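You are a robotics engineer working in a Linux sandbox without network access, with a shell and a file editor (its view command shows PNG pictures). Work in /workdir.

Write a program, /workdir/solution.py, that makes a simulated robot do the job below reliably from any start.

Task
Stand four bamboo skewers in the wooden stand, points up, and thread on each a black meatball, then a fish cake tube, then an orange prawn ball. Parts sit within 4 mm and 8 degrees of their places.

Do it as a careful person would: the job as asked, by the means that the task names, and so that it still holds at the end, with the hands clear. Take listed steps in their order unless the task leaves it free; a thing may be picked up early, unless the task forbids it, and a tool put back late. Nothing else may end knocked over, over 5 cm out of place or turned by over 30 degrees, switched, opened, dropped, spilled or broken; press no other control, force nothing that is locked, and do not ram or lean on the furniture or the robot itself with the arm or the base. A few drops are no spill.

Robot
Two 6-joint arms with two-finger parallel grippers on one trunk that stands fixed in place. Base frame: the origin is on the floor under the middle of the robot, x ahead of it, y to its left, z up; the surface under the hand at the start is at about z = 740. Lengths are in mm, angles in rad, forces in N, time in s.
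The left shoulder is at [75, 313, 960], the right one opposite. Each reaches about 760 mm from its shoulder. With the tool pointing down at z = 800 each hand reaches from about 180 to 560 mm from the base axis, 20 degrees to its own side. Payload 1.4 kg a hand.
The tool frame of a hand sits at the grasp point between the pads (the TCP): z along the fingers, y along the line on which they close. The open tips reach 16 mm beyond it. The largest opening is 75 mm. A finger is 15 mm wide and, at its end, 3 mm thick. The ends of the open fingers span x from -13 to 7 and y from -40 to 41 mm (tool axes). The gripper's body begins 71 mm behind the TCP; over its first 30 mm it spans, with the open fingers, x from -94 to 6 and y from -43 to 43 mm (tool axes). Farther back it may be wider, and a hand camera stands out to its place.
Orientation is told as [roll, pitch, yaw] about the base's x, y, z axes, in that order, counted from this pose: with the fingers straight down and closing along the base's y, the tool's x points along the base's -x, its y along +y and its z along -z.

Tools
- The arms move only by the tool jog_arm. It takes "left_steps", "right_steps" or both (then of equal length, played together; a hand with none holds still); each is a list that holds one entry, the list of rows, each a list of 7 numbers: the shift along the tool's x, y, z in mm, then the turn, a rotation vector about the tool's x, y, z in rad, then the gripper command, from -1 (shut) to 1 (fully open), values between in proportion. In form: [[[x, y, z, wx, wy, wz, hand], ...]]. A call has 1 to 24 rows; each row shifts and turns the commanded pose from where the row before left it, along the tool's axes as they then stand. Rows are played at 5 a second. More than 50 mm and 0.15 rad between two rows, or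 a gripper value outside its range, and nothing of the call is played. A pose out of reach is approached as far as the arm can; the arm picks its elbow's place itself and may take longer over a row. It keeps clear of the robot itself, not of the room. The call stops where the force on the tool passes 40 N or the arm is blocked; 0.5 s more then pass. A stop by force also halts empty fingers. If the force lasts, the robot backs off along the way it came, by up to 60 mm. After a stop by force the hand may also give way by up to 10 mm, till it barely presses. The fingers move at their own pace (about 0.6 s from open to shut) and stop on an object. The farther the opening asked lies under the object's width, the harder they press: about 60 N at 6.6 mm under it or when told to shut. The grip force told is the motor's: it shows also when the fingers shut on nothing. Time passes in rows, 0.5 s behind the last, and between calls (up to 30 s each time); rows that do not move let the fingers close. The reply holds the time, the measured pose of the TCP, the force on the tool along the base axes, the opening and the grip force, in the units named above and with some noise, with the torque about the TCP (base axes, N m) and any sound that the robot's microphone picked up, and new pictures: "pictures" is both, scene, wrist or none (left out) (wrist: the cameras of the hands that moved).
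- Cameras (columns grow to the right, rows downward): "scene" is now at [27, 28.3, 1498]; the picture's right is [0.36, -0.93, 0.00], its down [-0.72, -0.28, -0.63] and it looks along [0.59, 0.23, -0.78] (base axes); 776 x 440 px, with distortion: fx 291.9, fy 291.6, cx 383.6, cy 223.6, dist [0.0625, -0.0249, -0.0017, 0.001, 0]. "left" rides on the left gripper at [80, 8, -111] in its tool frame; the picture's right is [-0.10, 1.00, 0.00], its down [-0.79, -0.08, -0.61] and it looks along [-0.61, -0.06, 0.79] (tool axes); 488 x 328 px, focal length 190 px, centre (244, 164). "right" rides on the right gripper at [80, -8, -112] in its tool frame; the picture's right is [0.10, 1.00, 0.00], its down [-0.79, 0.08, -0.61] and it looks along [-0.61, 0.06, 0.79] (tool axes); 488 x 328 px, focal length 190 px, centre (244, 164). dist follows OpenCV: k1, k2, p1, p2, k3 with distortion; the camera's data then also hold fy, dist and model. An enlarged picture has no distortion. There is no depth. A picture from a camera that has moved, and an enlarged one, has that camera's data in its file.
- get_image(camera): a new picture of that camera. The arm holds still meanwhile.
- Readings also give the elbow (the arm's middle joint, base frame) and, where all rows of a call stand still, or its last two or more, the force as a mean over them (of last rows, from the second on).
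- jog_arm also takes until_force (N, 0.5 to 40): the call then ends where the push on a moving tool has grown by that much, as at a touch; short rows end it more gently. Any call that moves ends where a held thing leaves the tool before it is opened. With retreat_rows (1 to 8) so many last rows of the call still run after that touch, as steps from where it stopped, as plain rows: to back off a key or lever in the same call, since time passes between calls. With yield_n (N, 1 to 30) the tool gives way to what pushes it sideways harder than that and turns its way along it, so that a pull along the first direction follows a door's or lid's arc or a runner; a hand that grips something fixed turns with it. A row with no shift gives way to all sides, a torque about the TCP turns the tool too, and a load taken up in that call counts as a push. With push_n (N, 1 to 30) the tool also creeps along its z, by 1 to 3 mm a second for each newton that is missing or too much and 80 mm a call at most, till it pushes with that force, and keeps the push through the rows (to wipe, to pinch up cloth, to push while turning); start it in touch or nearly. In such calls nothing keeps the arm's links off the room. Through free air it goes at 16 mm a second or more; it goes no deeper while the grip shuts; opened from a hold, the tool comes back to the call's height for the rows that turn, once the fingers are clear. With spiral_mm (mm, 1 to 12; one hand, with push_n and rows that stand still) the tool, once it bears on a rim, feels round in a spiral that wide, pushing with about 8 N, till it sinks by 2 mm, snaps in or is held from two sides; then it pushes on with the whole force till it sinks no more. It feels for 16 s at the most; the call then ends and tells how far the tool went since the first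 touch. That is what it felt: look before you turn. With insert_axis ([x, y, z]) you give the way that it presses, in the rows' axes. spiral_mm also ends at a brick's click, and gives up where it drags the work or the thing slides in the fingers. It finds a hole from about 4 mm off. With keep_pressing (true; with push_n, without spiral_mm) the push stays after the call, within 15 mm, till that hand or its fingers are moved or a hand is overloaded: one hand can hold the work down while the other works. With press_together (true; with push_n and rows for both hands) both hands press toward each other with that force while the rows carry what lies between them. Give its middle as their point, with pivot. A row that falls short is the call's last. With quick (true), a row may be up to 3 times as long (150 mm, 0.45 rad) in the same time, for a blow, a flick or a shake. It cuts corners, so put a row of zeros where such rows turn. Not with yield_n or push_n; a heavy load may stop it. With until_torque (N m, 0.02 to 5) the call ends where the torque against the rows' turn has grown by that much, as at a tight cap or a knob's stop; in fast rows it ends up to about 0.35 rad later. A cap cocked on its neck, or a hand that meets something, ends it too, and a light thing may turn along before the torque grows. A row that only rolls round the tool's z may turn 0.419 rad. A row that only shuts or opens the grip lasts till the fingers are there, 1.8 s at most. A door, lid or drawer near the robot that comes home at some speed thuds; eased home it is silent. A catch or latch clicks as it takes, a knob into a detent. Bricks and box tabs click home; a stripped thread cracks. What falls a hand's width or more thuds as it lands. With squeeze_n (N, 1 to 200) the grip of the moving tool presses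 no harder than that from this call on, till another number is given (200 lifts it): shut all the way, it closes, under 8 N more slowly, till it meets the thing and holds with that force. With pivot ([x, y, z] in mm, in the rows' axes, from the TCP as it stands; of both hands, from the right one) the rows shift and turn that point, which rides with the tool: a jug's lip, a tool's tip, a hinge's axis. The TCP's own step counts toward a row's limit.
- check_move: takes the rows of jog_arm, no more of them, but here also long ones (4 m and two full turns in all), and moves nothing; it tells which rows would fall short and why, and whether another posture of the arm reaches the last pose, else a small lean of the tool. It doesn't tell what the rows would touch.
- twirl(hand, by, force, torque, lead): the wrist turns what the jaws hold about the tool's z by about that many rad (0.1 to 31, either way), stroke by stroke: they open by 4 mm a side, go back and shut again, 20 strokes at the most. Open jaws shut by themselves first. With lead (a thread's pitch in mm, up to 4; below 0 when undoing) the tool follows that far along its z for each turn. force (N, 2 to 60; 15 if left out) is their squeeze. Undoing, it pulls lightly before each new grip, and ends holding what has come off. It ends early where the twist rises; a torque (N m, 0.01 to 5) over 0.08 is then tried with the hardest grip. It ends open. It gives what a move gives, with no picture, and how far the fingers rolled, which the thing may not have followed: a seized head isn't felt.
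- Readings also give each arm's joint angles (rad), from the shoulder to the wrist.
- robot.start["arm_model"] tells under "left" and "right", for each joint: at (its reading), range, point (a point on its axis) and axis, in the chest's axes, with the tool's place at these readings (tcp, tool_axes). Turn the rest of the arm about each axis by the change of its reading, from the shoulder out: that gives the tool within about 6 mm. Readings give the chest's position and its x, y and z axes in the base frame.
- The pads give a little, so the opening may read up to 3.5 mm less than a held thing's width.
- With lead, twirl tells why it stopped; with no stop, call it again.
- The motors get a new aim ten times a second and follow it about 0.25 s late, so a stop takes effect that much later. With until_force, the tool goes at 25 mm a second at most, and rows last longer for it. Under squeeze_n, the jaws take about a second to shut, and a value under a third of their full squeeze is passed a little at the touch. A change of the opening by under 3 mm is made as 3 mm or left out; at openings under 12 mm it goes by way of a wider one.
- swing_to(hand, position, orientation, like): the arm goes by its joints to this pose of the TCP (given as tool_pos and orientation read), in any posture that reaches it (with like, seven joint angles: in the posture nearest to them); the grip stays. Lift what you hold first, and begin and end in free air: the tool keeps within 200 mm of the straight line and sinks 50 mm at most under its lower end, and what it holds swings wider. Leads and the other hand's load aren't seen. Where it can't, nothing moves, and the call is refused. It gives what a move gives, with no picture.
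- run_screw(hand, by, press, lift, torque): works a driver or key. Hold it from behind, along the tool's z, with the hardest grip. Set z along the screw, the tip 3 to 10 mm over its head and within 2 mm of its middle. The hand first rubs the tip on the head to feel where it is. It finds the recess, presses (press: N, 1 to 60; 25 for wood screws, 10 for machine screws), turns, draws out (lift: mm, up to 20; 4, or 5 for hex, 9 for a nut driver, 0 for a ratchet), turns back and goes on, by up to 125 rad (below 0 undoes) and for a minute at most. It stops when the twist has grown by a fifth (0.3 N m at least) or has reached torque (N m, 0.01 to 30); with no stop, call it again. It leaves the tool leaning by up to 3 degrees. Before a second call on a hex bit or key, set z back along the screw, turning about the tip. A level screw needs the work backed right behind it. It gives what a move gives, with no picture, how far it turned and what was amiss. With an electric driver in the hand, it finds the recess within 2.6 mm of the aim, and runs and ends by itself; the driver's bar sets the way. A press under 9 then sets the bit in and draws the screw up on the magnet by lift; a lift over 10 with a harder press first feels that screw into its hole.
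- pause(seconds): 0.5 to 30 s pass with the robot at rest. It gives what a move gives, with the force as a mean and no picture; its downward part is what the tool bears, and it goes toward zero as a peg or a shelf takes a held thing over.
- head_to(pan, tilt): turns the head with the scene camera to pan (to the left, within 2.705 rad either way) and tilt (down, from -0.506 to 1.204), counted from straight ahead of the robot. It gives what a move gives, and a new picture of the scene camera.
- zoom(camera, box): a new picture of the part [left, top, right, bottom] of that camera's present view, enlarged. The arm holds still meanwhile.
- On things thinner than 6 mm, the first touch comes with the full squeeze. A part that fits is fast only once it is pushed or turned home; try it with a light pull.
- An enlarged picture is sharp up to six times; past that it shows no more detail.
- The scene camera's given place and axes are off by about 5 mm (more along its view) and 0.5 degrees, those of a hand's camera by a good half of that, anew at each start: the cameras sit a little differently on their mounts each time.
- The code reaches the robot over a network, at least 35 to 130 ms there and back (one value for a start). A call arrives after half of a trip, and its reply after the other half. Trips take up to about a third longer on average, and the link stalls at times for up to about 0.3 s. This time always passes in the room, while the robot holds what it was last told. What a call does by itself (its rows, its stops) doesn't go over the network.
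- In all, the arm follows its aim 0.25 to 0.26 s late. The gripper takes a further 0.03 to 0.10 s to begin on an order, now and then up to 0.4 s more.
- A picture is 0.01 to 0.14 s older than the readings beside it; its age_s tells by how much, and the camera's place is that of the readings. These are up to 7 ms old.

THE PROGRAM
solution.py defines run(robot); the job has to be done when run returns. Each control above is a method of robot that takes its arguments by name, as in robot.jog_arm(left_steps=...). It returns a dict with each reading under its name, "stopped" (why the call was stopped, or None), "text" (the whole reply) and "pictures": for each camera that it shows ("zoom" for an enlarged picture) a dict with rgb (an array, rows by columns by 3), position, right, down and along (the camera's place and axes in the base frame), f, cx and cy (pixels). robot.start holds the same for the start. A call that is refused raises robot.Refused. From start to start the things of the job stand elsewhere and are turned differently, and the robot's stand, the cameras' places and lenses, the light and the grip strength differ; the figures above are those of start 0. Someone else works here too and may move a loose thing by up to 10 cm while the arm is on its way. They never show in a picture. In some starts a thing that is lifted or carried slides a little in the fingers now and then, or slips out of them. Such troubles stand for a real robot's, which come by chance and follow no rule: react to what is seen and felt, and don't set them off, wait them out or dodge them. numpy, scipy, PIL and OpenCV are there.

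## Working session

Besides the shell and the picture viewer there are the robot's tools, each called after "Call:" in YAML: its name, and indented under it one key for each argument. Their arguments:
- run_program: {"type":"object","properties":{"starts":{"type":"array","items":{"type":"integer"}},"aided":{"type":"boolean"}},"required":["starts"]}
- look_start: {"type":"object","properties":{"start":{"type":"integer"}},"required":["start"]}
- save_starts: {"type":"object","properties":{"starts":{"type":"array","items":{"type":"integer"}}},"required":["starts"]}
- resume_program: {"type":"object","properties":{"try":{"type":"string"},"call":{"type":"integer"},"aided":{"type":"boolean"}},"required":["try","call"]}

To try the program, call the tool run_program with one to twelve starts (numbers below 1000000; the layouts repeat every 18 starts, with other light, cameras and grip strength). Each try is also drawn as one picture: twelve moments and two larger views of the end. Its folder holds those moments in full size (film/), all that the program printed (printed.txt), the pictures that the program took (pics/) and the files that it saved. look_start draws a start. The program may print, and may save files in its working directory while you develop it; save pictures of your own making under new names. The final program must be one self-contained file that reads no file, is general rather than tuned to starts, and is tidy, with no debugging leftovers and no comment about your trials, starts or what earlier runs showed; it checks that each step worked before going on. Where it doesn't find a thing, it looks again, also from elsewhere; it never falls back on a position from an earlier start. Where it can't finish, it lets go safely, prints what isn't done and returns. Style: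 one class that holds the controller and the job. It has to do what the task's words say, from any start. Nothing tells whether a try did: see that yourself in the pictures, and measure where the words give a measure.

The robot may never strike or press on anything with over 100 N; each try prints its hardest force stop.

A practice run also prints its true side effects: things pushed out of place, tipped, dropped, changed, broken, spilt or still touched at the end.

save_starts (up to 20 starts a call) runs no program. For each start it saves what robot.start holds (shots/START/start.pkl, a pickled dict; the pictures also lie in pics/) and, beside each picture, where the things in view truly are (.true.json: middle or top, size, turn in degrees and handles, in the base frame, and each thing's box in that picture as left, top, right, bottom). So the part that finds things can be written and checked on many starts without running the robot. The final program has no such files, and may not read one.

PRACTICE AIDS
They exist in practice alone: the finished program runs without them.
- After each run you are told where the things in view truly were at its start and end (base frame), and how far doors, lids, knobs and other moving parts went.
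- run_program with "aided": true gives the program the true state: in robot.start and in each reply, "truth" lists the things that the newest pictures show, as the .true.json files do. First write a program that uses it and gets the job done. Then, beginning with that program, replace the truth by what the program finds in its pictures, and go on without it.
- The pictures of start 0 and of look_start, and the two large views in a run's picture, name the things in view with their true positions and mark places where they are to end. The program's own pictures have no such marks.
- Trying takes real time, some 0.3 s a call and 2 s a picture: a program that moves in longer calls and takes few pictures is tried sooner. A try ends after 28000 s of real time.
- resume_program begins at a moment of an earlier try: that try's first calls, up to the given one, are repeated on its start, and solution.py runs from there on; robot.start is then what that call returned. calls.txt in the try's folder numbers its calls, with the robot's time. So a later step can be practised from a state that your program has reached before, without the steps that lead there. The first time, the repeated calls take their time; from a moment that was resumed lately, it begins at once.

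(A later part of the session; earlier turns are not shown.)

```bash
cd /workdir && sed -n 236,250p src/10_geom.py; cat src/25_plan.py src/30_see.py
```

```text
    local = (vertices - eye) @ frame
    loop = vertices[cv2.convexHull((100 * local[:, :2] / local[:, 2:]).astype(np.float32), returnPoints=False)[:, 0]]
    sides = np.roll(loop, -1, 0) - loop
    outward = unit(np.cross(sides, loop - eye))
    outward *= np.sign(np.sum(outward * (loop - vertices.mean(0)), 1, keepdims=True))
    ends = np.cumsum(np.linalg.norm(np.cross(sides, unit(loop - eye)), axis=1))
    share = np.interp(np.arange(step / 2, ends[-1], step), np.r_[0, ends], np.arange(len(loop) + 1))
    index = share.astype(int)
    return loop[index] + sides[index] * (share - index)[:, None], outward[index]


def likeness(rgb, kind):
    """From 0 to 1, how well colours suit a kind of thing."""
    outside = sum(np.maximum(low - hue, 0) + np.maximum(hue - high, 0) for hue, (low, high) in zip(hues(rgb), kind.hues))
    return np.clip(1 - outside / 0.04, 0, 1)
    # ------------------------------------------------------------------ finding a free way

    @staticmethod
    def hand_spheres(arm, opening):
        """Spheres that fill the fingers, the palm, the motor and the camera, in the tool frame."""
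        rows = []
        for z in np.arange(14.3, -62, -4.5):
            front, back, thick = (np.interp(-z, -FINGER[:, 0], FINGER[:, k]) for k in (1, 2, 3))
            xs = np.linspace(front + thick / 2, back - thick / 2, int((back - front) / max(4.5, thick / 2)) + 1)
            rows += [[x, side * (opening + thick) / 2, z, thick / 2] for x in xs for side in (-1, 1)]
        lens = carry(inverse(arm.tool_fix) @ arm.mount, [0, 0, -11])
        return np.vstack([rows, spheres(np.mgrid[-82:-4:6j, -32:32:5j, -78:-77].T, 16),
                          spheres(spaced(np.array([-45, 0, -90]), [-45, 0, -190], 20), 33),
                          spheres([-80, 0, -100], 18), spheres(spaced(np.array([-20, 0, -121]), lens, 7), 6),
                          spheres(lens, 16)])

    @staticmethod
    def thing_spheres(thing):
        """Spheres that fill a skewer or a piece of food, in its own frame."""
        if thing.kind is SKEWER:
            heights = np.arange(2, TIP[2], 4.0)
            return spheres(np.outer(heights, UP), np.where(heights < PADDLE[1, 2], 5.0, 2.3))
        if thing.kind is TUBE:
            return spheres(np.outer([-5.0, 0.0, 5.0], UP), TUBE.radius + 1)
        return spheres(np.zeros(3), thing.kind.radius)

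    def placed_spheres(self, thing):
        own = self.thing_spheres(thing)
        return spheres(carry(thing.pose, own[:, :3]), own[:, 3])

    def arm_spheres(self, arm, tools, q, opening, loaded=True):
        """Middles and radii of spheres that fill the hand, its load and the forearm at many poses."""
        hand = self.hand_spheres(arm, opening)
        if loaded and arm.load is not None:
            load = self.thing_spheres(arm.load)
            hand = np.vstack([hand, spheres(carry(arm.hold, load[:, :3]), load[:, 3])])
        joints = self.chain(arm, q)[1]
        links = [joints[:, a] + (joints[:, a + 1] - joints[:, a]) * share
                 for a, count in ((2, 10), (3, 3), (4, 2)) for share in np.arange(count) / count]
        middles = np.concatenate([carry(tools, hand[:, :3]), np.stack(links, 1)], 1)
        return middles, np.r_[hand[:, 3], np.full(len(links), 46.0)]

    def obstacles(self, arm, things, planning):
        """Spheres for these things, the clutter and the other arm, which in a plan is where it will watch from."""
        other = self.other(arm)
        tool = other.watch if planning else self.tool(other)
        middles, radii = self.arm_spheres(other, tool[None], self.solve(other, tool[None])[0], other.width)
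        return np.vstack([self.clutter, spheres(middles[0, ::-3], radii[::-3] + 20), *map(self.placed_spheres, things)])

    def other(self, arm):
        return self.right if arm is self.left else self.left

    def things(self, *but):
        """What stands on the table, without these."""
        left_out = [id(thing) for thing in (*but, self.left.load, self.right.load)]
        return [thing for thing in self.skewers + self.parts if id(thing) not in left_out]

    def room(self, middles, radii, obstacles, floor=0.0):
        """The least distance of an arm's spheres to anything, at each pose. They may come close to the floor level."""
        gaps = np.minimum(middles[..., 2] - TABLE_Z + 7 * (floor >= TABLE_Z), box_distance(TRUNK, middles))
        if self.stand is not None:
            for box, place in ((STAND, self.stand), (HOLDER, self.holder), (BOARD, self.board), (CARD, self.board)):
                gaps = np.minimum(gaps, box_distance(box, carry(inverse(place), middles.reshape(-1, 3))).reshape(gaps.shape)
                                  + 7 * (floor >= box[1, 2]))
        gaps = (gaps - radii).min(1)
        for index, points in enumerate(middles):
            near = obstacles[box_distance(np.array([points.min(0), points.max(0)]), obstacles[:, :3]) - obstacles[:, 3] < 80]
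            gaps[index] = (cdist(points, near[:, :3]) - radii[:, None] - near[:, 3]).min(initial=gaps[index])
        return gaps

    def detour(self, arm, start, end, attempt):
        """Poses to pass on the way: none, then ever higher and nearer to the shoulder, then by chance."""
        if attempt == 0:
            return []
        chance = attempt >= 12
        height = min(start[2, 3], end[2, 3]) + (self.random.uniform(40, 280) if chance else 25 * attempt)
        passes = []
        for end_pose in (start, end):
            out = (end_pose[:3, 3] - arm.points[0]) * [1, 1, 0]
            rise = max(height - end_pose[2, 3], 0)
            back = np.clip(np.linalg.norm(out) - 480, 0, 0.5 * rise) * unit(out)
            aside = self.random.normal(0, 0.3 * rise + 5, 3) * [1, 1, 0] - self.random.uniform() * back if chance else -back
            passes.append(shifted(end_pose, rise * UP + aside))
        if chance and attempt % 2:
            passes.insert(1, shifted(nudged(passes[0], difference(passes[1], passes[0]) / 2), self.random.normal(0, [70, 70, 25])))
        return passes

    def find_way(self, arm, target, keep):
        """Joint angles along a way to a true pose that keeps so many mm from all that is known, or None."""
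        start, obstacles = self.tool(arm), self.obstacles(arm, self.things(), planning=False)
        for attempt in range(60):
            stops = [start, *self.detour(arm, start, target, attempt), target]
            for step in (28.0, 7.0):
                legs = [between(a, b, step) for a, b in zip(stops, stops[1:]) if np.abs(a - b).max() > 1e-6]
                path = np.concatenate([start[None]] + legs)
                q, margin = self.joints_for(arm, path)
                in_reach = margin[-1] >= 0 and margin[1:].min() >= min(0.02, margin[0], margin[-1]) - 0.005
                if not in_reach or np.abs(np.diff(q, axis=0)).max() > 0.02 * step:
                    break
                room = self.room(*self.arm_spheres(arm, path, q, arm.width), obstacles)
                ends = [room[k] - 1 + 0.2 * np.linalg.norm(path[:, :3, 3] - path[k, :3, 3], axis=1) for k in (0, -1)]
                if np.any(room < np.minimum(keep, np.minimum(*ends))):
                    break
            else:
                rows = np.cumsum(1 / np.clip(room / 9, 1, 4)).astype(int)
                return q[np.r_[False, np.diff(rows[:-1]) > 0, True]]
        return None

    def travel(self, arm, target):
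        """Move to a true pose by a free way, slowly where it is narrow. An idle arm that is in the way moves aside."""
        if self.is_at(arm, target, 2):
            return
        arm.aim, other = target, self.other(arm)
        for keep in CLEARANCES:
            way = self.find_way(arm, target, keep)
            if way is not None:
                self.move(arm, way)
                return
            if arm is self.busy and not self.is_at(other, other.aside):
                self.travel(other, other.aside)
        raise RuntimeError(f"the {arm.name} arm finds no free way to {np.round(target[:3, 3])}")

    def rate(self, arm, visits, opening, things, floor=0.0):
        """How good each of many choices is in reach and room, or 0 where it can't be done.

        visits is a list of tool poses that a choice needs, each an array over the choices.
        """
        choices, visits = visits[0].shape[:-2], np.reshape(visits, (len(visits), -1, 4, 4))
        score = np.zeros(visits.shape[1])
        able = np.flatnonzero(np.all(np.linalg.norm(carry(visits, WRIST) - arm.points[1], axis=-1) < WRIST_REACH, 0))
        if len(able):
            q, margin = self.joints_for(arm, visits[:, able].reshape(-1, 4, 4))
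            margin = margin.reshape(len(visits), -1).min(0)
            q, able, margin = q.reshape(len(visits), -1, 6)[:, margin > 0.03], able[margin > 0.03], margin[margin > 0.03]
        if len(able):
            hand = self.arm_spheres(arm, visits[:, able].reshape(-1, 4, 4), q.reshape(-1, 6), opening, loaded=False)
            room = self.room(*hand, self.obstacles(arm, things, planning=True), floor).reshape(len(visits), -1).min(0)
            out = visits[0, able, :3, 3] - arm.points[0]
            handy = np.minimum(550 / np.linalg.norm(out, axis=1), 1) * np.minimum(1 + 45 * DEG + arm.side * bearing(out), 1)
            ease = np.minimum(2.5 * margin, 0.5) + 0.1 * (np.sin(q[0, :, 4]) + np.cos(q[0, :, 5]) - 1)
            score[able] = (np.minimum(room / 10, 1) + ease) * handy * (room > 2.5)
        for shunned in arm.shunned:
            score[pose_gap(visits, shunned).min(0) < 35] *= 0.6
        return score.reshape(choices)

    # ------------------------------------------------------------------ pictures

    @staticmethod
    def view_of(picture):
        axes = turn(turn_vector(np.transpose([picture["right"], picture["down"], picture["along"]])))
        return Record(rgb=np.asarray(picture["rgb"], np.float32), pose=pose(picture["position"], axes), f=picture["f"],
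                      centre=np.array([picture["cx"], picture["cy"]], float), white=np.ones(3))

    def enlarge(self, camera, whole, middle, half_width):
        """An enlarged picture about a pixel of the camera's whole view."""
        size = np.array(whole.rgb.shape[1::-1], float)
        half = size * np.clip(half_width / size[0], 1 / 12, 0.5)
        middle = np.clip(middle, half, size - half)
        box = [int(round(v)) for v in (*(middle - half), *(middle + half))]
        return self.view_of(self.robot.zoom(camera=camera, box=box)["pictures"]["zoom"])

    def scene_view(self, point, half_width):
        """The scene camera's picture of so many mm to each side of a point."""
        whole = with_pose(self.scene, self.scene.pose @ self.scene_fix)
        distance = np.linalg.norm(point - whole.pose[:3, 3])
        view = self.enlarge("scene", whole, project(whole, point), whole.f * half_width / distance)
        view.pose = view.pose @ self.scene_fix
        view.white, view.arms = self.scene.white, self.arms_in_sight(view)
        return view

    def as_hand_view(self, arm, view):
        view.read = arm.read @ arm.mount
        view.pose = self.bend(arm, arm.q, arm.play, arm.errors) @ view.read
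        view.arms = self.arms_in_sight(view)
        return view

    def arms_in_sight(self, view):
        """Spheres for what the arms now cover of a view."""
        found = []
        for arm in self.arms:
            middles, radii = self.arm_spheres(arm, self.tool(arm)[None], arm.q[None], arm.width, loaded=False)
            found.append(spheres(middles[0], radii + (1.0 if arm.calibrated else 5.0)))
        found = np.vstack(found)
        return found[np.linalg.norm(found[:, :3] - view.pose[:3, 3], axis=1) > found[:, 3] + 8]

    def covered(self, view, points, but=None):
        """Which points the arms, the skewers or the food hide in a view."""
        balls = [view.arms] + [self.placed_spheres(thing) for thing in self.skewers + self.parts if thing is not but]
        return hidden_by_spheres(np.vstack(balls), view.pose[:3, 3], points)

    def look(self, arm):
        """Take the hand camera's whole picture and learn from it where the hand is."""
        self.play_rows(arm, [], 1, pictures="wrist")
        arm.whole = self.as_hand_view(arm, self.view_of(self.reply["pictures"][arm.name]))
        return self.locate_hand(arm, arm.whole)

    def look_closely(self, arm, point, half_width):
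        """The hand camera's picture of so many mm to each side of a point."""
        whole = with_pose(arm.whole, self.tool(arm) @ inverse(arm.tool_fix) @ arm.mount)
        depth = (point - whole.pose[:3, 3]) @ whole.pose[:3, 2]
        view = self.enlarge(arm.name, whole, project(whole, point), whole.f * half_width / depth)
        view.white = arm.whole.white
        return self.as_hand_view(arm, view)

    def fixture_edges(self, view, step=4.0):
        """Edge points of stand, holder and board that the view shows, with normals to the brighter side."""
        eye, groups = view.pose[:3, 3], []
        stand = box_outline(STAND, carry(inverse(self.stand), eye), step)
        holder = box_outline(HOLDER, carry(inverse(self.holder), eye), step)
        board_eye = carry(inverse(self.board), eye)
        sides = [2] + [1] * int(board_eye[1] > BOARD[0, 1] + 40) + [3] * int(board_eye[1] < BOARD[1, 1] - 40)
        for body, place, outline, sign in ((0, self.stand, stand, 1), (0, self.stand, rim_outline(LABEL, range(4), step), -1),
                                           (1, self.holder, holder, 1), (2, self.board, rim_outline(BOARD, sides, 2 * step), -1)):
            points = carry(place, outline[0])
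            pixels, normals = picture_normals(view, points, outline[1] @ place[:3, :3].T, outline[2] @ place[:3, :3].T)
            seen = in_picture(view, pixels, 3) & ((points - eye) @ view.pose[:3, 2] > 20)
            grown = np.array([[-3.0], [3.0]])
            if body > 0:
                seen &= ~hidden_by_box(STAND + grown, self.stand, eye, points)
            if body > 1:
                seen &= ~hidden_by_box(HOLDER + grown, self.holder, eye, points)
            seen &= ~self.covered(view, points)
            groups.append((points[seen], pixels[seen], sign * normals[seen], np.full(seen.sum(), body)))
        return [np.concatenate(column) for column in zip(*groups)]

    def match_fixtures(self, view, reach):
        """Fixture edge points, where the picture shows them, normals, bodies, and the share found."""
        points, pixels, normals, bodies = self.fixture_edges(view)
        light = view.rgb[..., 1:].mean(-1)
        light = blurred((light / max(np.median(light), 1.0)) ** 1.5, 0.7)
        found, height = find_steps(light, pixels, normals, reach)
        good = height > 0.035
        return points[good], found[good], normals[good], bodies[good], len(points)

    def rough_hand_pose(self, view, spread):
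        """Search for the camera pose that lays the stand and holder on their colours."""
        red, yellow = hues(blurred(view.rgb, 1.0) / view.white)
        free = blurred(view.rgb[..., 0], 1.0) > 0.3 * np.percentile(view.rgb[..., 0], 80)
        brown = blurred(np.where((red > 0.08) & (yellow > 0.04), 1.0, -1.0 * free), 1.5)
        green = blurred(np.where(red < -0.1, 1.0, -1.0 * free), 1.5)
        top = np.mgrid[-41:42:8, -112:113:8, 788:789].reshape(3, -1).T
        around = box_outline(STAND + [[-4], [4]], carry(inverse(self.stand), view.pose[:3, 3]), 6)[0]
        marks = [(brown, 1.0, carry(self.stand, top[box_distance(LABEL, top) > 3])),
                 (brown, -1.0, carry(self.stand, around)),
                 (brown, -0.3, carry(self.stand, spaced(np.array([-34, -48, 788]), [-34, 48, 788], 6))),
                 (green, 0.4, carry(self.holder, np.mgrid[-12:13:8, -76:77:8, 780:781].reshape(3, -1).T))]

        def score(step):
            moved = with_pose(view, nudged(view.pose, step))
            return sum(weight * np.mean(sample(image, pixels) * in_picture(view, pixels))
                       for image, weight, pixels in ((i, w, project(moved, p)) for i, w, p in marks))

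        mean, covariance = np.zeros(6), spread @ spread.T
        for _ in range(14):
            steps = self.random.multivariate_normal(mean, covariance, 120)
            best = steps[np.argsort([-score(step) for step in steps])[:18]]
            covariance = 0.7 * (best - mean).T @ (best - mean) / len(best) + 0.3 * covariance
            mean = best.mean(0)
        return mean

    def locate_hand(self, arm, view):
        """Match the fixtures in a hand picture and update the arm's errors. Returns whether it matched."""
        prior = view.pose
        slope = np.stack([difference(self.bend(arm, arm.q, arm.play, arm.errors + 0.01 * step) @ view.read, prior)
                          for step in np.diag(ERROR_SPREAD)], 1) / (0.01 * ERROR_SPREAD)
        expected = slope @ arm.covariance @ slope.T + np.diag([0.1, 0.1, 0.1, 0.0004, 0.0004, 0.0004]) ** 2
        spread = np.linalg.cholesky(expected)
        doubt = view.f * np.sqrt(np.trace(expected[3:, 3:]) + np.trace(expected[:3, :3]) / 250 ** 2)
        view.white = self.white_of(view)
        step = self.rough_hand_pose(view, spread) if doubt > 2.5 else np.zeros(6)
        for reach in (5, 3, 2, 1.5) if doubt > 1.2 else (3, 2, 1.5):
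            points, found, normals, _, total = self.match_fixtures(with_pose(view, nudged(prior, step)), reach)
            if len(points) < 30:
                return False
            noise = 0.2 * np.sqrt(max(len(points) / 40, 1))

            def errors(x, start=step):
                return np.sum((project(with_pose(view, nudged(prior, start + x)), points) - found) * normals, -1) / noise

            scale = reach / 5 / noise
            step = step + robust_fit(errors, 3 * spread, scale)[0]
        near = np.abs(errors(0, step)) * noise < 0.6
        points, found, normals = points[near], found[near], normals[near]
        if len(points) < max(30, 0.45 * total):
            return False
        step, left = robust_fit(lambda x: errors(x, 0), spread, 1e3)
        if step @ np.linalg.solve(expected, step) > 60:
            return False
        gain = arm.covariance @ slope.T @ np.linalg.inv(expected)
        arm.errors = arm.errors + gain @ step
        arm.covariance = arm.covariance - gain @ (expected - left) @ gain.T
        view.pose = self.bend(arm, arm.q, arm.play, arm.errors) @ view.read
        self.carry_load(arm)
        return True

    @staticmethod
    def find_fingertips(arm, views):
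        """Where the hand truly sits before its camera, or None. Only the fingers are dark in all the views."""
        own = with_pose(views[0], arm.mount)
        light = blurred(np.max([view.rgb[..., 1] for view in views], 0), 0.7)
        tips = (FINGERTIP + [0, arm.width / 2, 0]) * [[1, -1, 1], [1, 1, 1]]
        ray = rays(own, np.stack(np.indices(light.shape)[::-1], -1) + 0.5)
        on_back = arm.mount[:3, 3] + ray * (FINGERTIP[0] - arm.mount[0, 3]) / ray[..., :1]
        found = []
        for tip in tips:
            near = (np.abs(on_back - tip) < [1, 14, 22]).all(-1)
            dark, bright = np.percentile(light[near], [3, 70])
            labels = cv2.connectedComponents((near & (light < (dark + bright) / 2)).astype(np.uint8))[1]
            counts = np.bincount(labels[near & (on_back[..., 2] < tip[2] - 18)], minlength=2)
            finger = labels == 1 + counts[1:].argmax()
            end = finger & (on_back[..., 2] > on_back[finger, 2].max(initial=0) - 3)
            if bright < 2 * dark or not end.any() or not 1.5 < np.ptp(on_back[end, 1]) < 5:
                return None
            found.append(np.argwhere(end).mean(0)[::-1] + 0.5)
        base = pose(FINGERTIP * [1, 0, 1])

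        def errors(x):
            return (project(own, carry(nudged(base, x) @ inverse(base), tips)) - found).ravel() / 0.3

        step = robust_fit(errors, np.diag(MOUNT_SPREAD), 1e3)[0]
        return nudged(base, step) @ inverse(base) if np.abs(step / MOUNT_SPREAD).max() < 4 else None

    @staticmethod
    def white_of(view):
        """The colour cast of a picture, from its brighter and nearly grey pixels."""
        pixels = blurred(view.rgb, 1.5)[::3, ::3].reshape(-1, 3)
        red, yellow = hues(pixels)
        grey = pixels[(np.abs(red) < 0.09) & (np.abs(yellow) < 0.13) & (pixels[:, 1] > np.percentile(pixels[:, 1], 50))]
        colour = np.median((grey + 1) / (grey[:, 1:2] + 1), 0) if len(grey) else np.ones(3)
        return colour

    # ------------------------------------------------------------------ the fixtures

    def find_block(self, view, mask, box):
        """The flat pose of the patch in the mask that best has this box's size, or None."""
        mask = cv2.morphologyEx(mask.astype(np.uint8), cv2.MORPH_OPEN, np.ones((3, 3)))
        size, best = box[1] - box[0], None
        for contour in cv2.findContours(mask, cv2.RETR_EXTERNAL, cv2.CHAIN_APPROX_NONE)[0]:
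            pixels = contour[:, 0] + 0.5
            if len(pixels) < 30 or rays(view, pixels)[:, 2].max() > -0.3:
                continue
            ground = at_height(view, pixels, box[:, 2].mean())
            middle, sides, angle = cv2.minAreaRect(ground[:, :2].astype(np.float32))
            yaw = angle * DEG + (np.pi / 2 if sides[0] > sides[1] else 0)
            sight = np.r_[middle, box[:, 2].mean()] - view.pose[:3, 3]
            depth = size[0] + size[2] * abs(sight[0] / sight[2])
            misfit = abs(max(sides) / size[1] - 1) + abs(min(sides) / depth - 1)
            if misfit < 0.5 and (best is None or misfit < best[0]):
                best = misfit, flat_pose(*middle, (yaw + np.pi / 2) % np.pi - np.pi / 2)

    def fit_fixtures(self, views, reaches, camera_spread):
        """Fit the scene camera's pose and the places of stand, holder and board; returns the share that matched."""
        spread = np.diag(np.r_[camera_spread, [20, 20, 0.1] * 3])
        for reach in reaches:
            matches = [self.match_fixtures(view, reach) for view in views]
            places = [self.stand, self.holder, self.board]
            total = difference(self.scene_fix, np.eye(4))

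            def moved(x):
                return [nudged(place, np.r_[x[k:k + 2], 0, 0, 0, x[k + 2]]) for place, k in zip(places, (6, 9, 12))]

            def errors(x):
                changes = np.array([new @ inverse(old) for new, old in zip(moved(x), places)])
                rows = []
                for view, (points, found, normals, bodies, _) in zip(views, matches):
                    points = (changes[bodies, :3, :3] @ points[..., None])[..., 0] + changes[bodies, :3, 3]
                    seen = project(with_pose(view, view.pose @ nudged(np.eye(4), x[:6])), points)
                    rows.append(np.sum((seen - found) * normals, -1) / 0.8)
                return np.r_[np.concatenate(rows), np.repeat((total + x[:6]) / SCENE_SPREAD / 5, 25)]

            x = robust_fit(errors, spread, reach / 4)[0]
            self.stand, self.holder, self.board = moved(x)
            self.scene_fix = self.scene_fix @ nudged(np.eye(4), x[:6])
            for view in views:
                view.pose = view.pose @ nudged(np.eye(4), x[:6])
        bodies = np.concatenate([match[3] for match in matches])
        near = np.abs(errors(x)[:len(bodies)]) < 1
        return near.sum() / sum(match[4] for match in matches) * (near[bodies == 0].sum() > 80)

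    def fit_closely(self, wide, camera_spread):
        close = [self.scene_view(carry(place, [0, 0, 790]), 170) for place in (self.stand, self.holder)]
        return self.fit_fixtures([wide, *close], (5, 3, 2, 2), camera_spread) > 0.6

    def find_blocks(self, wide, camera_spread):
        """Find the brown stand and the green holder anew. Returns whether they matched."""
        red, yellow = hues(blurred(wide.rgb, 1.0) / wide.white)
        stand = self.find_block(wide, (red > 0.08) & (yellow > 0.04), STAND)
        holder = self.find_block(wide, red < -0.1, HOLDER)
        if stand is None or holder is None:
            return False
        self.stand, self.holder = stand, holder
        for reaches in ((8, 6, 4, 2), (8, 4, 2)):
            self.board = self.holder @ pose(BOARD_FROM_HOLDER)
            self.fit_fixtures([wide], reaches, camera_spread)
        return self.fit_closely(wide, camera_spread)

    def find_fixtures(self):
        """Find the stand, the holder and the board; the first time, learn the scene camera's pose from them."""
        if self.stand is not None:
            wide, fixed = self.scene_view(carry(self.board, [-50, 0, BOARD_Z]), 600), np.zeros(6)
            if self.fit_closely(wide, fixed) or self.find_blocks(wide, fixed):
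                return
        for pan, tilt in ((0.0, 0.95), (0.3, 0.9), (-0.3, 0.9), (0.0, 0.7)):
            self.scene = self.view_of(self.robot.head_to(pan=pan, tilt=tilt)["pictures"]["scene"])
            self.scene_fix = np.eye(4)
            wide = self.scene_view(at_height(self.scene, self.scene.centre, BOARD_Z), 600)
            wide.white = self.scene.white = self.white_of(wide)
            if self.find_blocks(wide, SCENE_SPREAD):
                return
        raise RuntimeError("the stand and the skewer holder were not found")
```

```bash
cd /workdir && cat src/40_things.py src/45_survey.py src/50_ready.py
```

```text
    # ------------------------------------------------------------------ skewers and food in pictures

    def outline(self, view, thing, place):
        """The points of a thing's outline that a view shows if it is at that place, and outward vectors."""
        eye = view.pose[:3, 3]
        pieces = [carry(place, revolved(thing.kind.body))]
        if thing.kind is SKEWER:
            pieces.append(carry(place, corners(PADDLE)))
        for arm in self.arms:
            if arm.load is thing and thing.kind is not SKEWER:
                side = self.tool(arm)[:3, 1]
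                squash = np.clip(1 - (arm.width + 0.5) / (2 * thing.kind.radius), 0, 0.3)
                pieces[0] = pieces[0] - squash * np.outer((pieces[0] - place[:3, 3]) @ side, side)
        rims = [silhouette(piece, eye, 1.5) for piece in pieces]
        facing = place[:3, 2] @ unit(eye - place[:3, 3])
        if thing.kind is TUBE and abs(facing) > 0.5:
            points, outward = silhouette(carry(place, revolved([(TUBE_BORE, np.sign(facing) * TUBE.half)])), eye, 1.0)
            rims.append((points, -outward))
        points, outward = (np.vstack(column) for column in zip(*rims))
        seen = in_picture(view, project(view, points), 4) & ~self.covered(view, points + 0.5 * outward, thing)
        for box, where in ((STAND, self.stand), (HOLDER, self.holder)):
            seen &= ~hidden_by_box(box + [[0], [1]], where, eye, points)
        return points[seen], outward[seen]

    @staticmethod
    def edge_profiles(view, kind, points, outward, offsets):
        """How much it looks like the rim of this kind of thing, at offsets (mm) outward of the points."""
        pixel = np.linalg.norm(points - view.pose[:3, 3], axis=1).mean() / view.f
        image = blurred(view.rgb / view.white, 1.0)
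        half = max(0.2, 1.2 * pixel)

        def colours(shift):
            return sample(image, project(view, points[:, None] + outward[:, None] * (offsets + shift)[:, None]))

        inner, outer = colours(-half), colours(half)
        change = (outer - inner) / ((outer + inner).mean(-1, keepdims=True) + 40)
        grey = change.mean(-1, keepdims=True)
        strength = np.linalg.norm(np.concatenate([grey, 2 * (change - grey)], -1), axis=-1)
        if kind is MEATBALL:
            strength = strength * np.where(grey[..., 0] > 0, 1, 0.3)
        elif kind is TUBE:
            strength = strength + 4 * np.clip(change[..., 2] - change[..., 0], 0, 0.02)
        return strength * likeness(colours(-half - 0.5), kind)

    def search_outline(self, profiles, slope, reach):
        """The parameters (in standard deviations) that lay most outline points on a rim."""
        best, radius = np.zeros(slope.shape[1]), 1.3
        while True:
            width = max(radius * np.linalg.norm(slope, axis=1).mean() / 5, 0.15)
            wide = maximum_filter1d(profiles / (profiles + 0.06), 2 * int(width / PROFILE_STEP) + 1, axis=1)
            tries = best + radius * self.random.normal(size=(2000, len(best))) * self.random.uniform(0.3, 1, (2000, 1))
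            index = np.clip((tries @ slope.T + reach) / PROFILE_STEP + 0.5, 0, wide.shape[1] - 1).astype(int)
            score = wide[np.arange(len(slope)), index].mean(1) - 0.006 * np.sum(tries ** 2, 1)
            best, radius = tries[np.argsort(-score)[:5]].mean(0), 0.45 * radius
            if width <= 0.15:
                return best

    def fit_thing(self, thing, views, spread, pivot=(0, 0, 0)):
        """Fit a thing's outline in the views; returns its pose and the share of the outline that matched.

        The columns of spread are the likely shifts and turns about the pivot, a point of the thing.
        """
        about = thing.pose @ pose(pivot)
        z = np.zeros(spread.shape[1])
        for stage in range(3):
            place = nudged(about, spread @ z) @ pose(np.negative(pivot))
            outlines = [(view, *self.outline(view, thing, place)) for view in views]
            outlines = [outline for outline in outlines if len(outline[1]) >= 6]
            if not outlines:
                return thing.pose, 0.0
            points, outward = (np.vstack([outline[k] for outline in outlines]) for k in (1, 2))
            slope = np.c_[outward, np.cross(points - carry(place, pivot), outward)] @ spread
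            reach = 1.0 + (3 * np.linalg.norm(slope, axis=1).max() if stage == 0 else 0)
            offsets = np.arange(-reach, reach, PROFILE_STEP)
            profiles = np.vstack([self.edge_profiles(outline[0], thing.kind, *outline[1:], offsets) for outline in outlines])
            if stage == 0:
                z = self.search_outline(profiles, slope, reach)
                continue
            found, height = peak(profiles, offsets, 0.4)
            good = height > 0.02
            owner = np.concatenate([np.full(len(outline[1]), k) for k, outline in enumerate(outlines)])
            growth = np.eye(len(outlines))[owner] * (0.1 if thing.kind is SKEWER else 0.4)
            rows, aim = np.c_[slope, growth][good], (found + slope @ z)[good]
            x = np.r_[z, np.zeros(len(outlines))]
            for _ in range(5):
                weight = 1 / (1 + ((rows @ x - aim) / 0.3) ** 2) / 0.7 ** 2
                x = np.linalg.solve(rows.T @ (rows * weight[:, None]) + np.eye(len(x)), rows.T @ (weight * aim))
            z = x[:len(z)]
        pixel = np.array([np.linalg.norm(view.pose[:3, 3] - place[:3, 3]) / view.f for view, _, _ in outlines])
        share = np.sum(np.abs(rows @ x - aim) < 0.3 + 0.8 * pixel[owner[good]]) / len(points)
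        return nudged(about, spread @ z) @ pose(np.negative(pivot)), share


    def hole_axis(self, part):
        """The axis of a ball's hole that best suits the pictures of it, and how plainly the hole shows."""
        score = np.zeros(len(DIRECTIONS))
        for view in part.views:
            facing = DIRECTIONS @ unit(view.pose[:3, 3] - view.middle)
            darkness = self.hole_darkness(view, view.middle, DIRECTIONS * np.sign(facing)[:, None])
            score += np.clip((np.abs(facing) - 0.35) / 0.2, 0, 1) * (darkness - 0.2) - 0.02 * facing ** 2
        best = np.argmax(score - 0.005 * DIRECTIONS[:, 2])
        return DIRECTIONS[best], score[best]

    @staticmethod
    def hole_darkness(view, centre, axes):
        """How much darker it is in the mouth of a hole with each of these axes than to both sides of it."""
        sight = unit(view.pose[:3, 3] - centre)
        light = blurred(view.rgb[..., :2].mean(-1), 0.9 * view.f / np.linalg.norm(view.pose[:3, 3] - centre)) + 8
        across = unit(np.cross(axes, sight))
        inward = np.cross(across, axes)
        around = [sample(light, project(view, centre + 10.5 * axes + 7.5 * side)) for side in (across, inward, -across)]
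        return 1 - sample(light, project(view, centre + 9.5 * axes)) / np.min(around, 0)

    # ------------------------------------------------------------------ what is on the table

    def floor_under(self, points):
        """The height of the table, the board, the holder or the stand under points."""
        height = np.full(np.shape(points)[:-1], TABLE_Z)
        for box, place in ((BOARD, self.board), (HOLDER, self.holder), (STAND, self.stand)):
            over = np.all(np.abs(carry(inverse(place), points)[..., :2]) < box[1, :2] + 3, -1)
            height = np.where(over, box[1, 2], height)
        return height

    def from_above(self, view, z):
        """A grid of points over the table at a height, their colours in a view, and which of them it shows."""
        grid = np.stack(np.meshgrid(*(np.arange(*span, MAP_STEP) for span in TABLE_MAP), z, indexing="ij"), -1)[:, :, 0]
        points = carry(self.board, grid.reshape(-1, 3)).reshape(grid.shape)
        pixels = project(view, points)
        return points, sample(blurred(view.rgb / view.white, 0.7), pixels), in_picture(view, pixels, 6)

    def behind_fixtures(self, view, points, margin=0.0):
        grown = np.array([[-margin], [margin]])
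        return np.any([hidden_by_box(box + grown, place, view.pose[:3, 3], points)
                       for box, place in ((STAND, self.stand), (HOLDER, self.holder), (CARD, self.board))], 0)

    def find_clutter(self, view):
        """Take each large coloured patch that is not part of the kit for a heap to keep clear of."""
        points, colours, _ = self.from_above(view, TABLE_Z)
        coloured = (np.abs(hues(colours)).max(0) > 0.2) & ~self.behind_fixtures(view, points, 8)
        patches = cv2.morphologyEx(coloured.astype(np.uint8), cv2.MORPH_CLOSE, np.ones((5, 5)))
        depth = cv2.distanceTransform(patches, cv2.DIST_L2, 5) * MAP_STEP
        labels = cv2.connectedComponents(patches)[1]
        heap = np.isin(labels, labels[depth > 30]) & (depth > 4)
        heap[np.any(np.indices(heap.shape) % 8, 0)] = False
        radius = np.minimum(depth[heap], 100)
        self.clutter = spheres(points[heap] + np.outer(0.5 * radius + 5, UP), radius + 10)

    def blobs(self, view):
        """Places, the likeliest first, where a view shows an unknown patch of a part's size that stands out."""
        found = []
        for floor in (BOARD_Z, STAND[1, 2]):
            points, colours, shown = self.from_above(view, floor + 3)
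            change = np.log(colours + 10) - np.log(cv2.medianBlur(np.clip(colours, 0, 255).astype(np.uint8), 35) + 10.0)
            grey = change.mean(-1, keepdims=True)
            unlike = np.minimum(np.abs(grey[..., 0]) + 4 * np.linalg.norm(change - grey, axis=-1), 0.7)
            for part in self.parts:
                known = spheres(part.pose[:3, 3], 16)
                unlike[hidden_by_spheres(known, view.pose[:3, 3], points.reshape(-1, 3)).reshape(unlike.shape)] = 0
            score = blurred(unlike, 6 / MAP_STEP) - blurred(unlike, 16 / MAP_STEP)
            peaks = shown & (score > 0.08) & (score == cv2.dilate(score, np.ones((9, 9))))
            under = self.floor_under(points[peaks])
            middles = at_height(view, project(view, points[peaks]), under[:, None] + 3) + 9.5 * UP
            fits = (np.abs(under - floor) < 12) & ~self.behind_fixtures(view, middles + 6 * UP)
            fits &= ~hidden_by_spheres(self.clutter - [0, 0, 0, 10], view.pose[:3, 3], middles)
            found += zip(score[peaks][fits], middles[fits])
        return [middle for _, middle in sorted(found, key=lambda blob: -blob[0])]

    def examine(self, view, middle, kinds):
        """The piece of food of one of these kinds that a close view shows near a point, or None."""
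        level = [turn(UP * yaw)[:, 0] for yaw in np.arange(6) * np.pi / 6]
        best, most = None, 0.0
        for kind, axis in [(kind, axis) for kind in kinds for axis in [UP] + level * (kind is TUBE)]:
            part = Record(kind=kind, skewer=None, views=[], pose=pose(middle, turn_onto(UP, axis)))
            for doubt in (5, 1):
                pixel, height = project(view, part.pose[:3, 3]), kind.half if axis is UP else kind.radius
                floor = self.floor_under(at_height(view, pixel, max(middle[2], BOARD_Z + height)))
                part.pose[:3, 3] = at_height(view, pixel, floor + height)
                part.pose, share = self.fit_thing(part, [view], np.diag([doubt, doubt, 0.3, 0, 0, 0.2 * (axis is not UP)]))
            centre = part.pose[:3, 3]
            if share < (0.55 if kind is TUBE and axis is UP else 0.72) or self.covered(view, centre[None])[0] or not self.has_tint(view, part):
                continue
            facing = part.pose[:3, 2] @ unit(view.pose[:3, 3] - centre)
            if kind is TUBE and abs(facing) > 0.6:
                end = part.pose[:3, 2] * np.sign(facing)
                share += 0.2 if self.hole_darkness(view, centre + end, end[None])[0] > 0.35 else -1
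            if share > most:
                best, most = part, share
        if best is not None:
            self.orient(best, view)
        return best

    def has_tint(self, view, part):
        """Whether what shows inside a part's outline has the part's colour."""
        centre = part.pose[:3, 3]
        inside = centre + 8 * (DIRECTIONS[::20] * [1, 1, 0]) @ turn_onto(UP, unit(view.pose[:3, 3] - centre)).T
        inside = inside[~self.covered(view, inside, part) & in_picture(view, project(view, inside))]
        if len(inside) < 15:
            return False
        colours = sample(blurred(view.rgb / view.white, 1.5), project(view, inside))
        tint = *np.median(hues(colours), 1), np.median(colours) / np.percentile(view.rgb, 80)
        return all(low < value < high for value, (low, high) in zip(tint, part.kind.tint))

    def orient(self, part, view):
        """Set a ball's axis by its hole, with one more view. One that leans only a little stands on its flat end."""
        if part.kind is not TUBE:
            part.views.append(Record(**vars(view), middle=part.pose[:3, 3]))
            axis = self.hole_axis(part)[0]
            part.pose = pose(part.pose[:3, 3], turn_onto(UP, UP if angle_between(axis, UP) < 18 * DEG else axis))

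    def missing_food(self):
        return [kind for kind in FOOD if sum(part.kind is kind for part in self.parts) < len(STAND_SLOTS)]

    def find_food(self, wide, close_view):
        """Add the loose food that a wide view shows, until every piece is known."""
        views = []
        for shift in (0, 8, -8):
            for middle in self.blobs(wide)[:20] if self.missing_food() else []:
                middle = middle + shift * unit((middle - wide.pose[:3, 3]) * [1, 1, 0])
                if not self.missing_food() or self.covered(wide, middle[None])[0]:
                    continue
                view = next((view for view in views if in_picture(view, project(view, middle), 55)), None)
                if view is None:
                    view = close_view(middle, 160)
                    views.append(view)
                part = self.examine(view, middle, self.missing_food())
                self.parts += [part] * (part is not None)

    def slots(self):
        return [self.stand @ pose([0, y, STAND_FLOOR]) for y in STAND_SLOTS]

    def holder_slots(self):
        return [self.holder @ pose([0, y, HOLDER_FLOOR]) for y in HOLDER_SLOTS]

    def standing(self):
        return [skewer for skewer in self.skewers if skewer.slot is not None]

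    def food_on(self, skewer):
        return [part for part in self.parts if part.skewer is skewer]

    def loose_food(self):
        return [part for part in self.parts if part.skewer is None]

    def measure_skewer(self, skewer, views, slot):
        """Find how a skewer leans in a slot, and move its food along. Returns whether the views show it."""
        before, skewer.pose = skewer.pose, slot
        place, share = self.fit_thing(skewer, views, LEAN_SPREAD, LEAN_PIVOT)
        skewer.pose = place if share > 0.45 else before
        for part in self.food_on(skewer):
            part.pose = skewer.pose @ pose(part.kind.seat * UP)
        return share > 0.45

    def is_seated(self, part, views):
        """Whether the views show a part in its seat on its skewer."""
        part.pose = part.skewer.pose @ pose(part.kind.seat * UP)
        part.pose, share = self.fit_thing(part, views, np.diag([1.5, 1.5, 1.2, 0, 0, 0]))
        return bool(share > 0.4) and any(self.has_tint(view, part) for view in views)

    def find_skewers(self):
        """Add the skewers that stand in the stand, with their food, and those in the holder."""
        view = self.scene_view(carry(self.stand, [0, 0, 835]), 160)
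        for index, slot in enumerate(self.slots()):
            skewer = Record(kind=SKEWER, pose=slot, slot=index)
            for kind in FOOD[::-1]:
                part = Record(kind=kind, skewer=skewer, views=[])
                self.parts += [part] * self.is_seated(part, [view])
            if self.measure_skewer(skewer, [view], slot) or self.food_on(skewer):
                self.skewers.append(skewer)
        view = self.scene_view(carry(self.holder, [0, 0, 835]), 160)
        for slot in self.holder_slots():
            skewer = Record(kind=SKEWER, pose=slot, slot=None)
            if len(self.skewers) < len(STAND_SLOTS) and self.measure_skewer(skewer, [view], slot):
                self.skewers.append(skewer)

    def survey(self):
        """Move the arms aside and find everything anew but what they hold."""
        self.park()
        self.find_fixtures()
        loads = [arm.load for arm in self.arms if arm.load is not None]
        self.skewers = [thing for thing in loads if thing.kind is SKEWER]
        self.parts = [thing for thing in loads if thing.kind is not SKEWER]
        for arm in self.arms:
            arm.watch = self.facing_stand(-55 * DEG * arm.side, 45 * DEG, 265, 985)
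        wide = self.scene_view(carry(self.board, [-50, 0, BOARD_Z]), 600)
        self.find_clutter(wide)
        self.find_skewers()
        self.find_food(wide, self.scene_view)
        for arm in self.arms:
            if self.missing_food() and arm.calibrated and arm.load is None:
                self.watch(arm)
                self.find_food(arm.whole, partial(self.look_closely, arm))

    # ------------------------------------------------------------------ getting ready

    def facing_stand(self, heading, tilt, distance, height):
        return pose(carry(self.stand, height * UP) - distance * turn(UP * heading)[:, 0], tool_axes(heading, tilt))

    def is_at(self, arm, target, within=20):
        return pose_gap(self.tool(arm), target) < within

    def park(self):
        for arm in (self.busy, self.other(self.busy)):
            if not self.is_at(arm, arm.aside):
                self.travel(arm, arm.aside)

    def watch(self, arm):
        """Bring an arm to where its camera sees the stand from the side."""
        if self.is_at(arm, arm.watch):
            return
        self.travel(arm, arm.watch)
        self.set_opening(arm, FULL_OPENING)
        if not self.look(arm):
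            raise RuntimeError(f"the {arm.name} camera doesn't find the stand where it was")

    def calibrate(self, arm):
        """Learn an arm's errors, and where its fingers are, from several views of the stand."""
        self.park()
        self.busy = arm
        self.set_opening(arm, FULL_OPENING)
        ahead, matches, close_views = bearing(self.stand[:3, 3] - arm.points[0]), 0, []
        for swing, tilt, distance, height in CALIBRATION_POSES:
            target = self.facing_stand(ahead + swing * arm.side * DEG, tilt * DEG, distance, height + 70 * bool(self.standing()))
            if self.rate(arm, [target], FULL_OPENING, self.things()) > 0:
                self.travel(arm, shifted(target, max(960 - height, 0) * UP * (matches == 0)))
                matches += self.look(arm)
                close_views.append(self.enlarge(arm.name, arm.whole, project(with_pose(arm.whole, arm.mount), np.zeros(3)), 80))
        tool_fix = self.find_fingertips(arm, close_views) if matches >= 3 else None
        if tool_fix is None:
            raise RuntimeError(f"the {arm.name} hand couldn't be located in its pictures")
        arm.tool_fix, arm.calibrated = tool_fix, True
```

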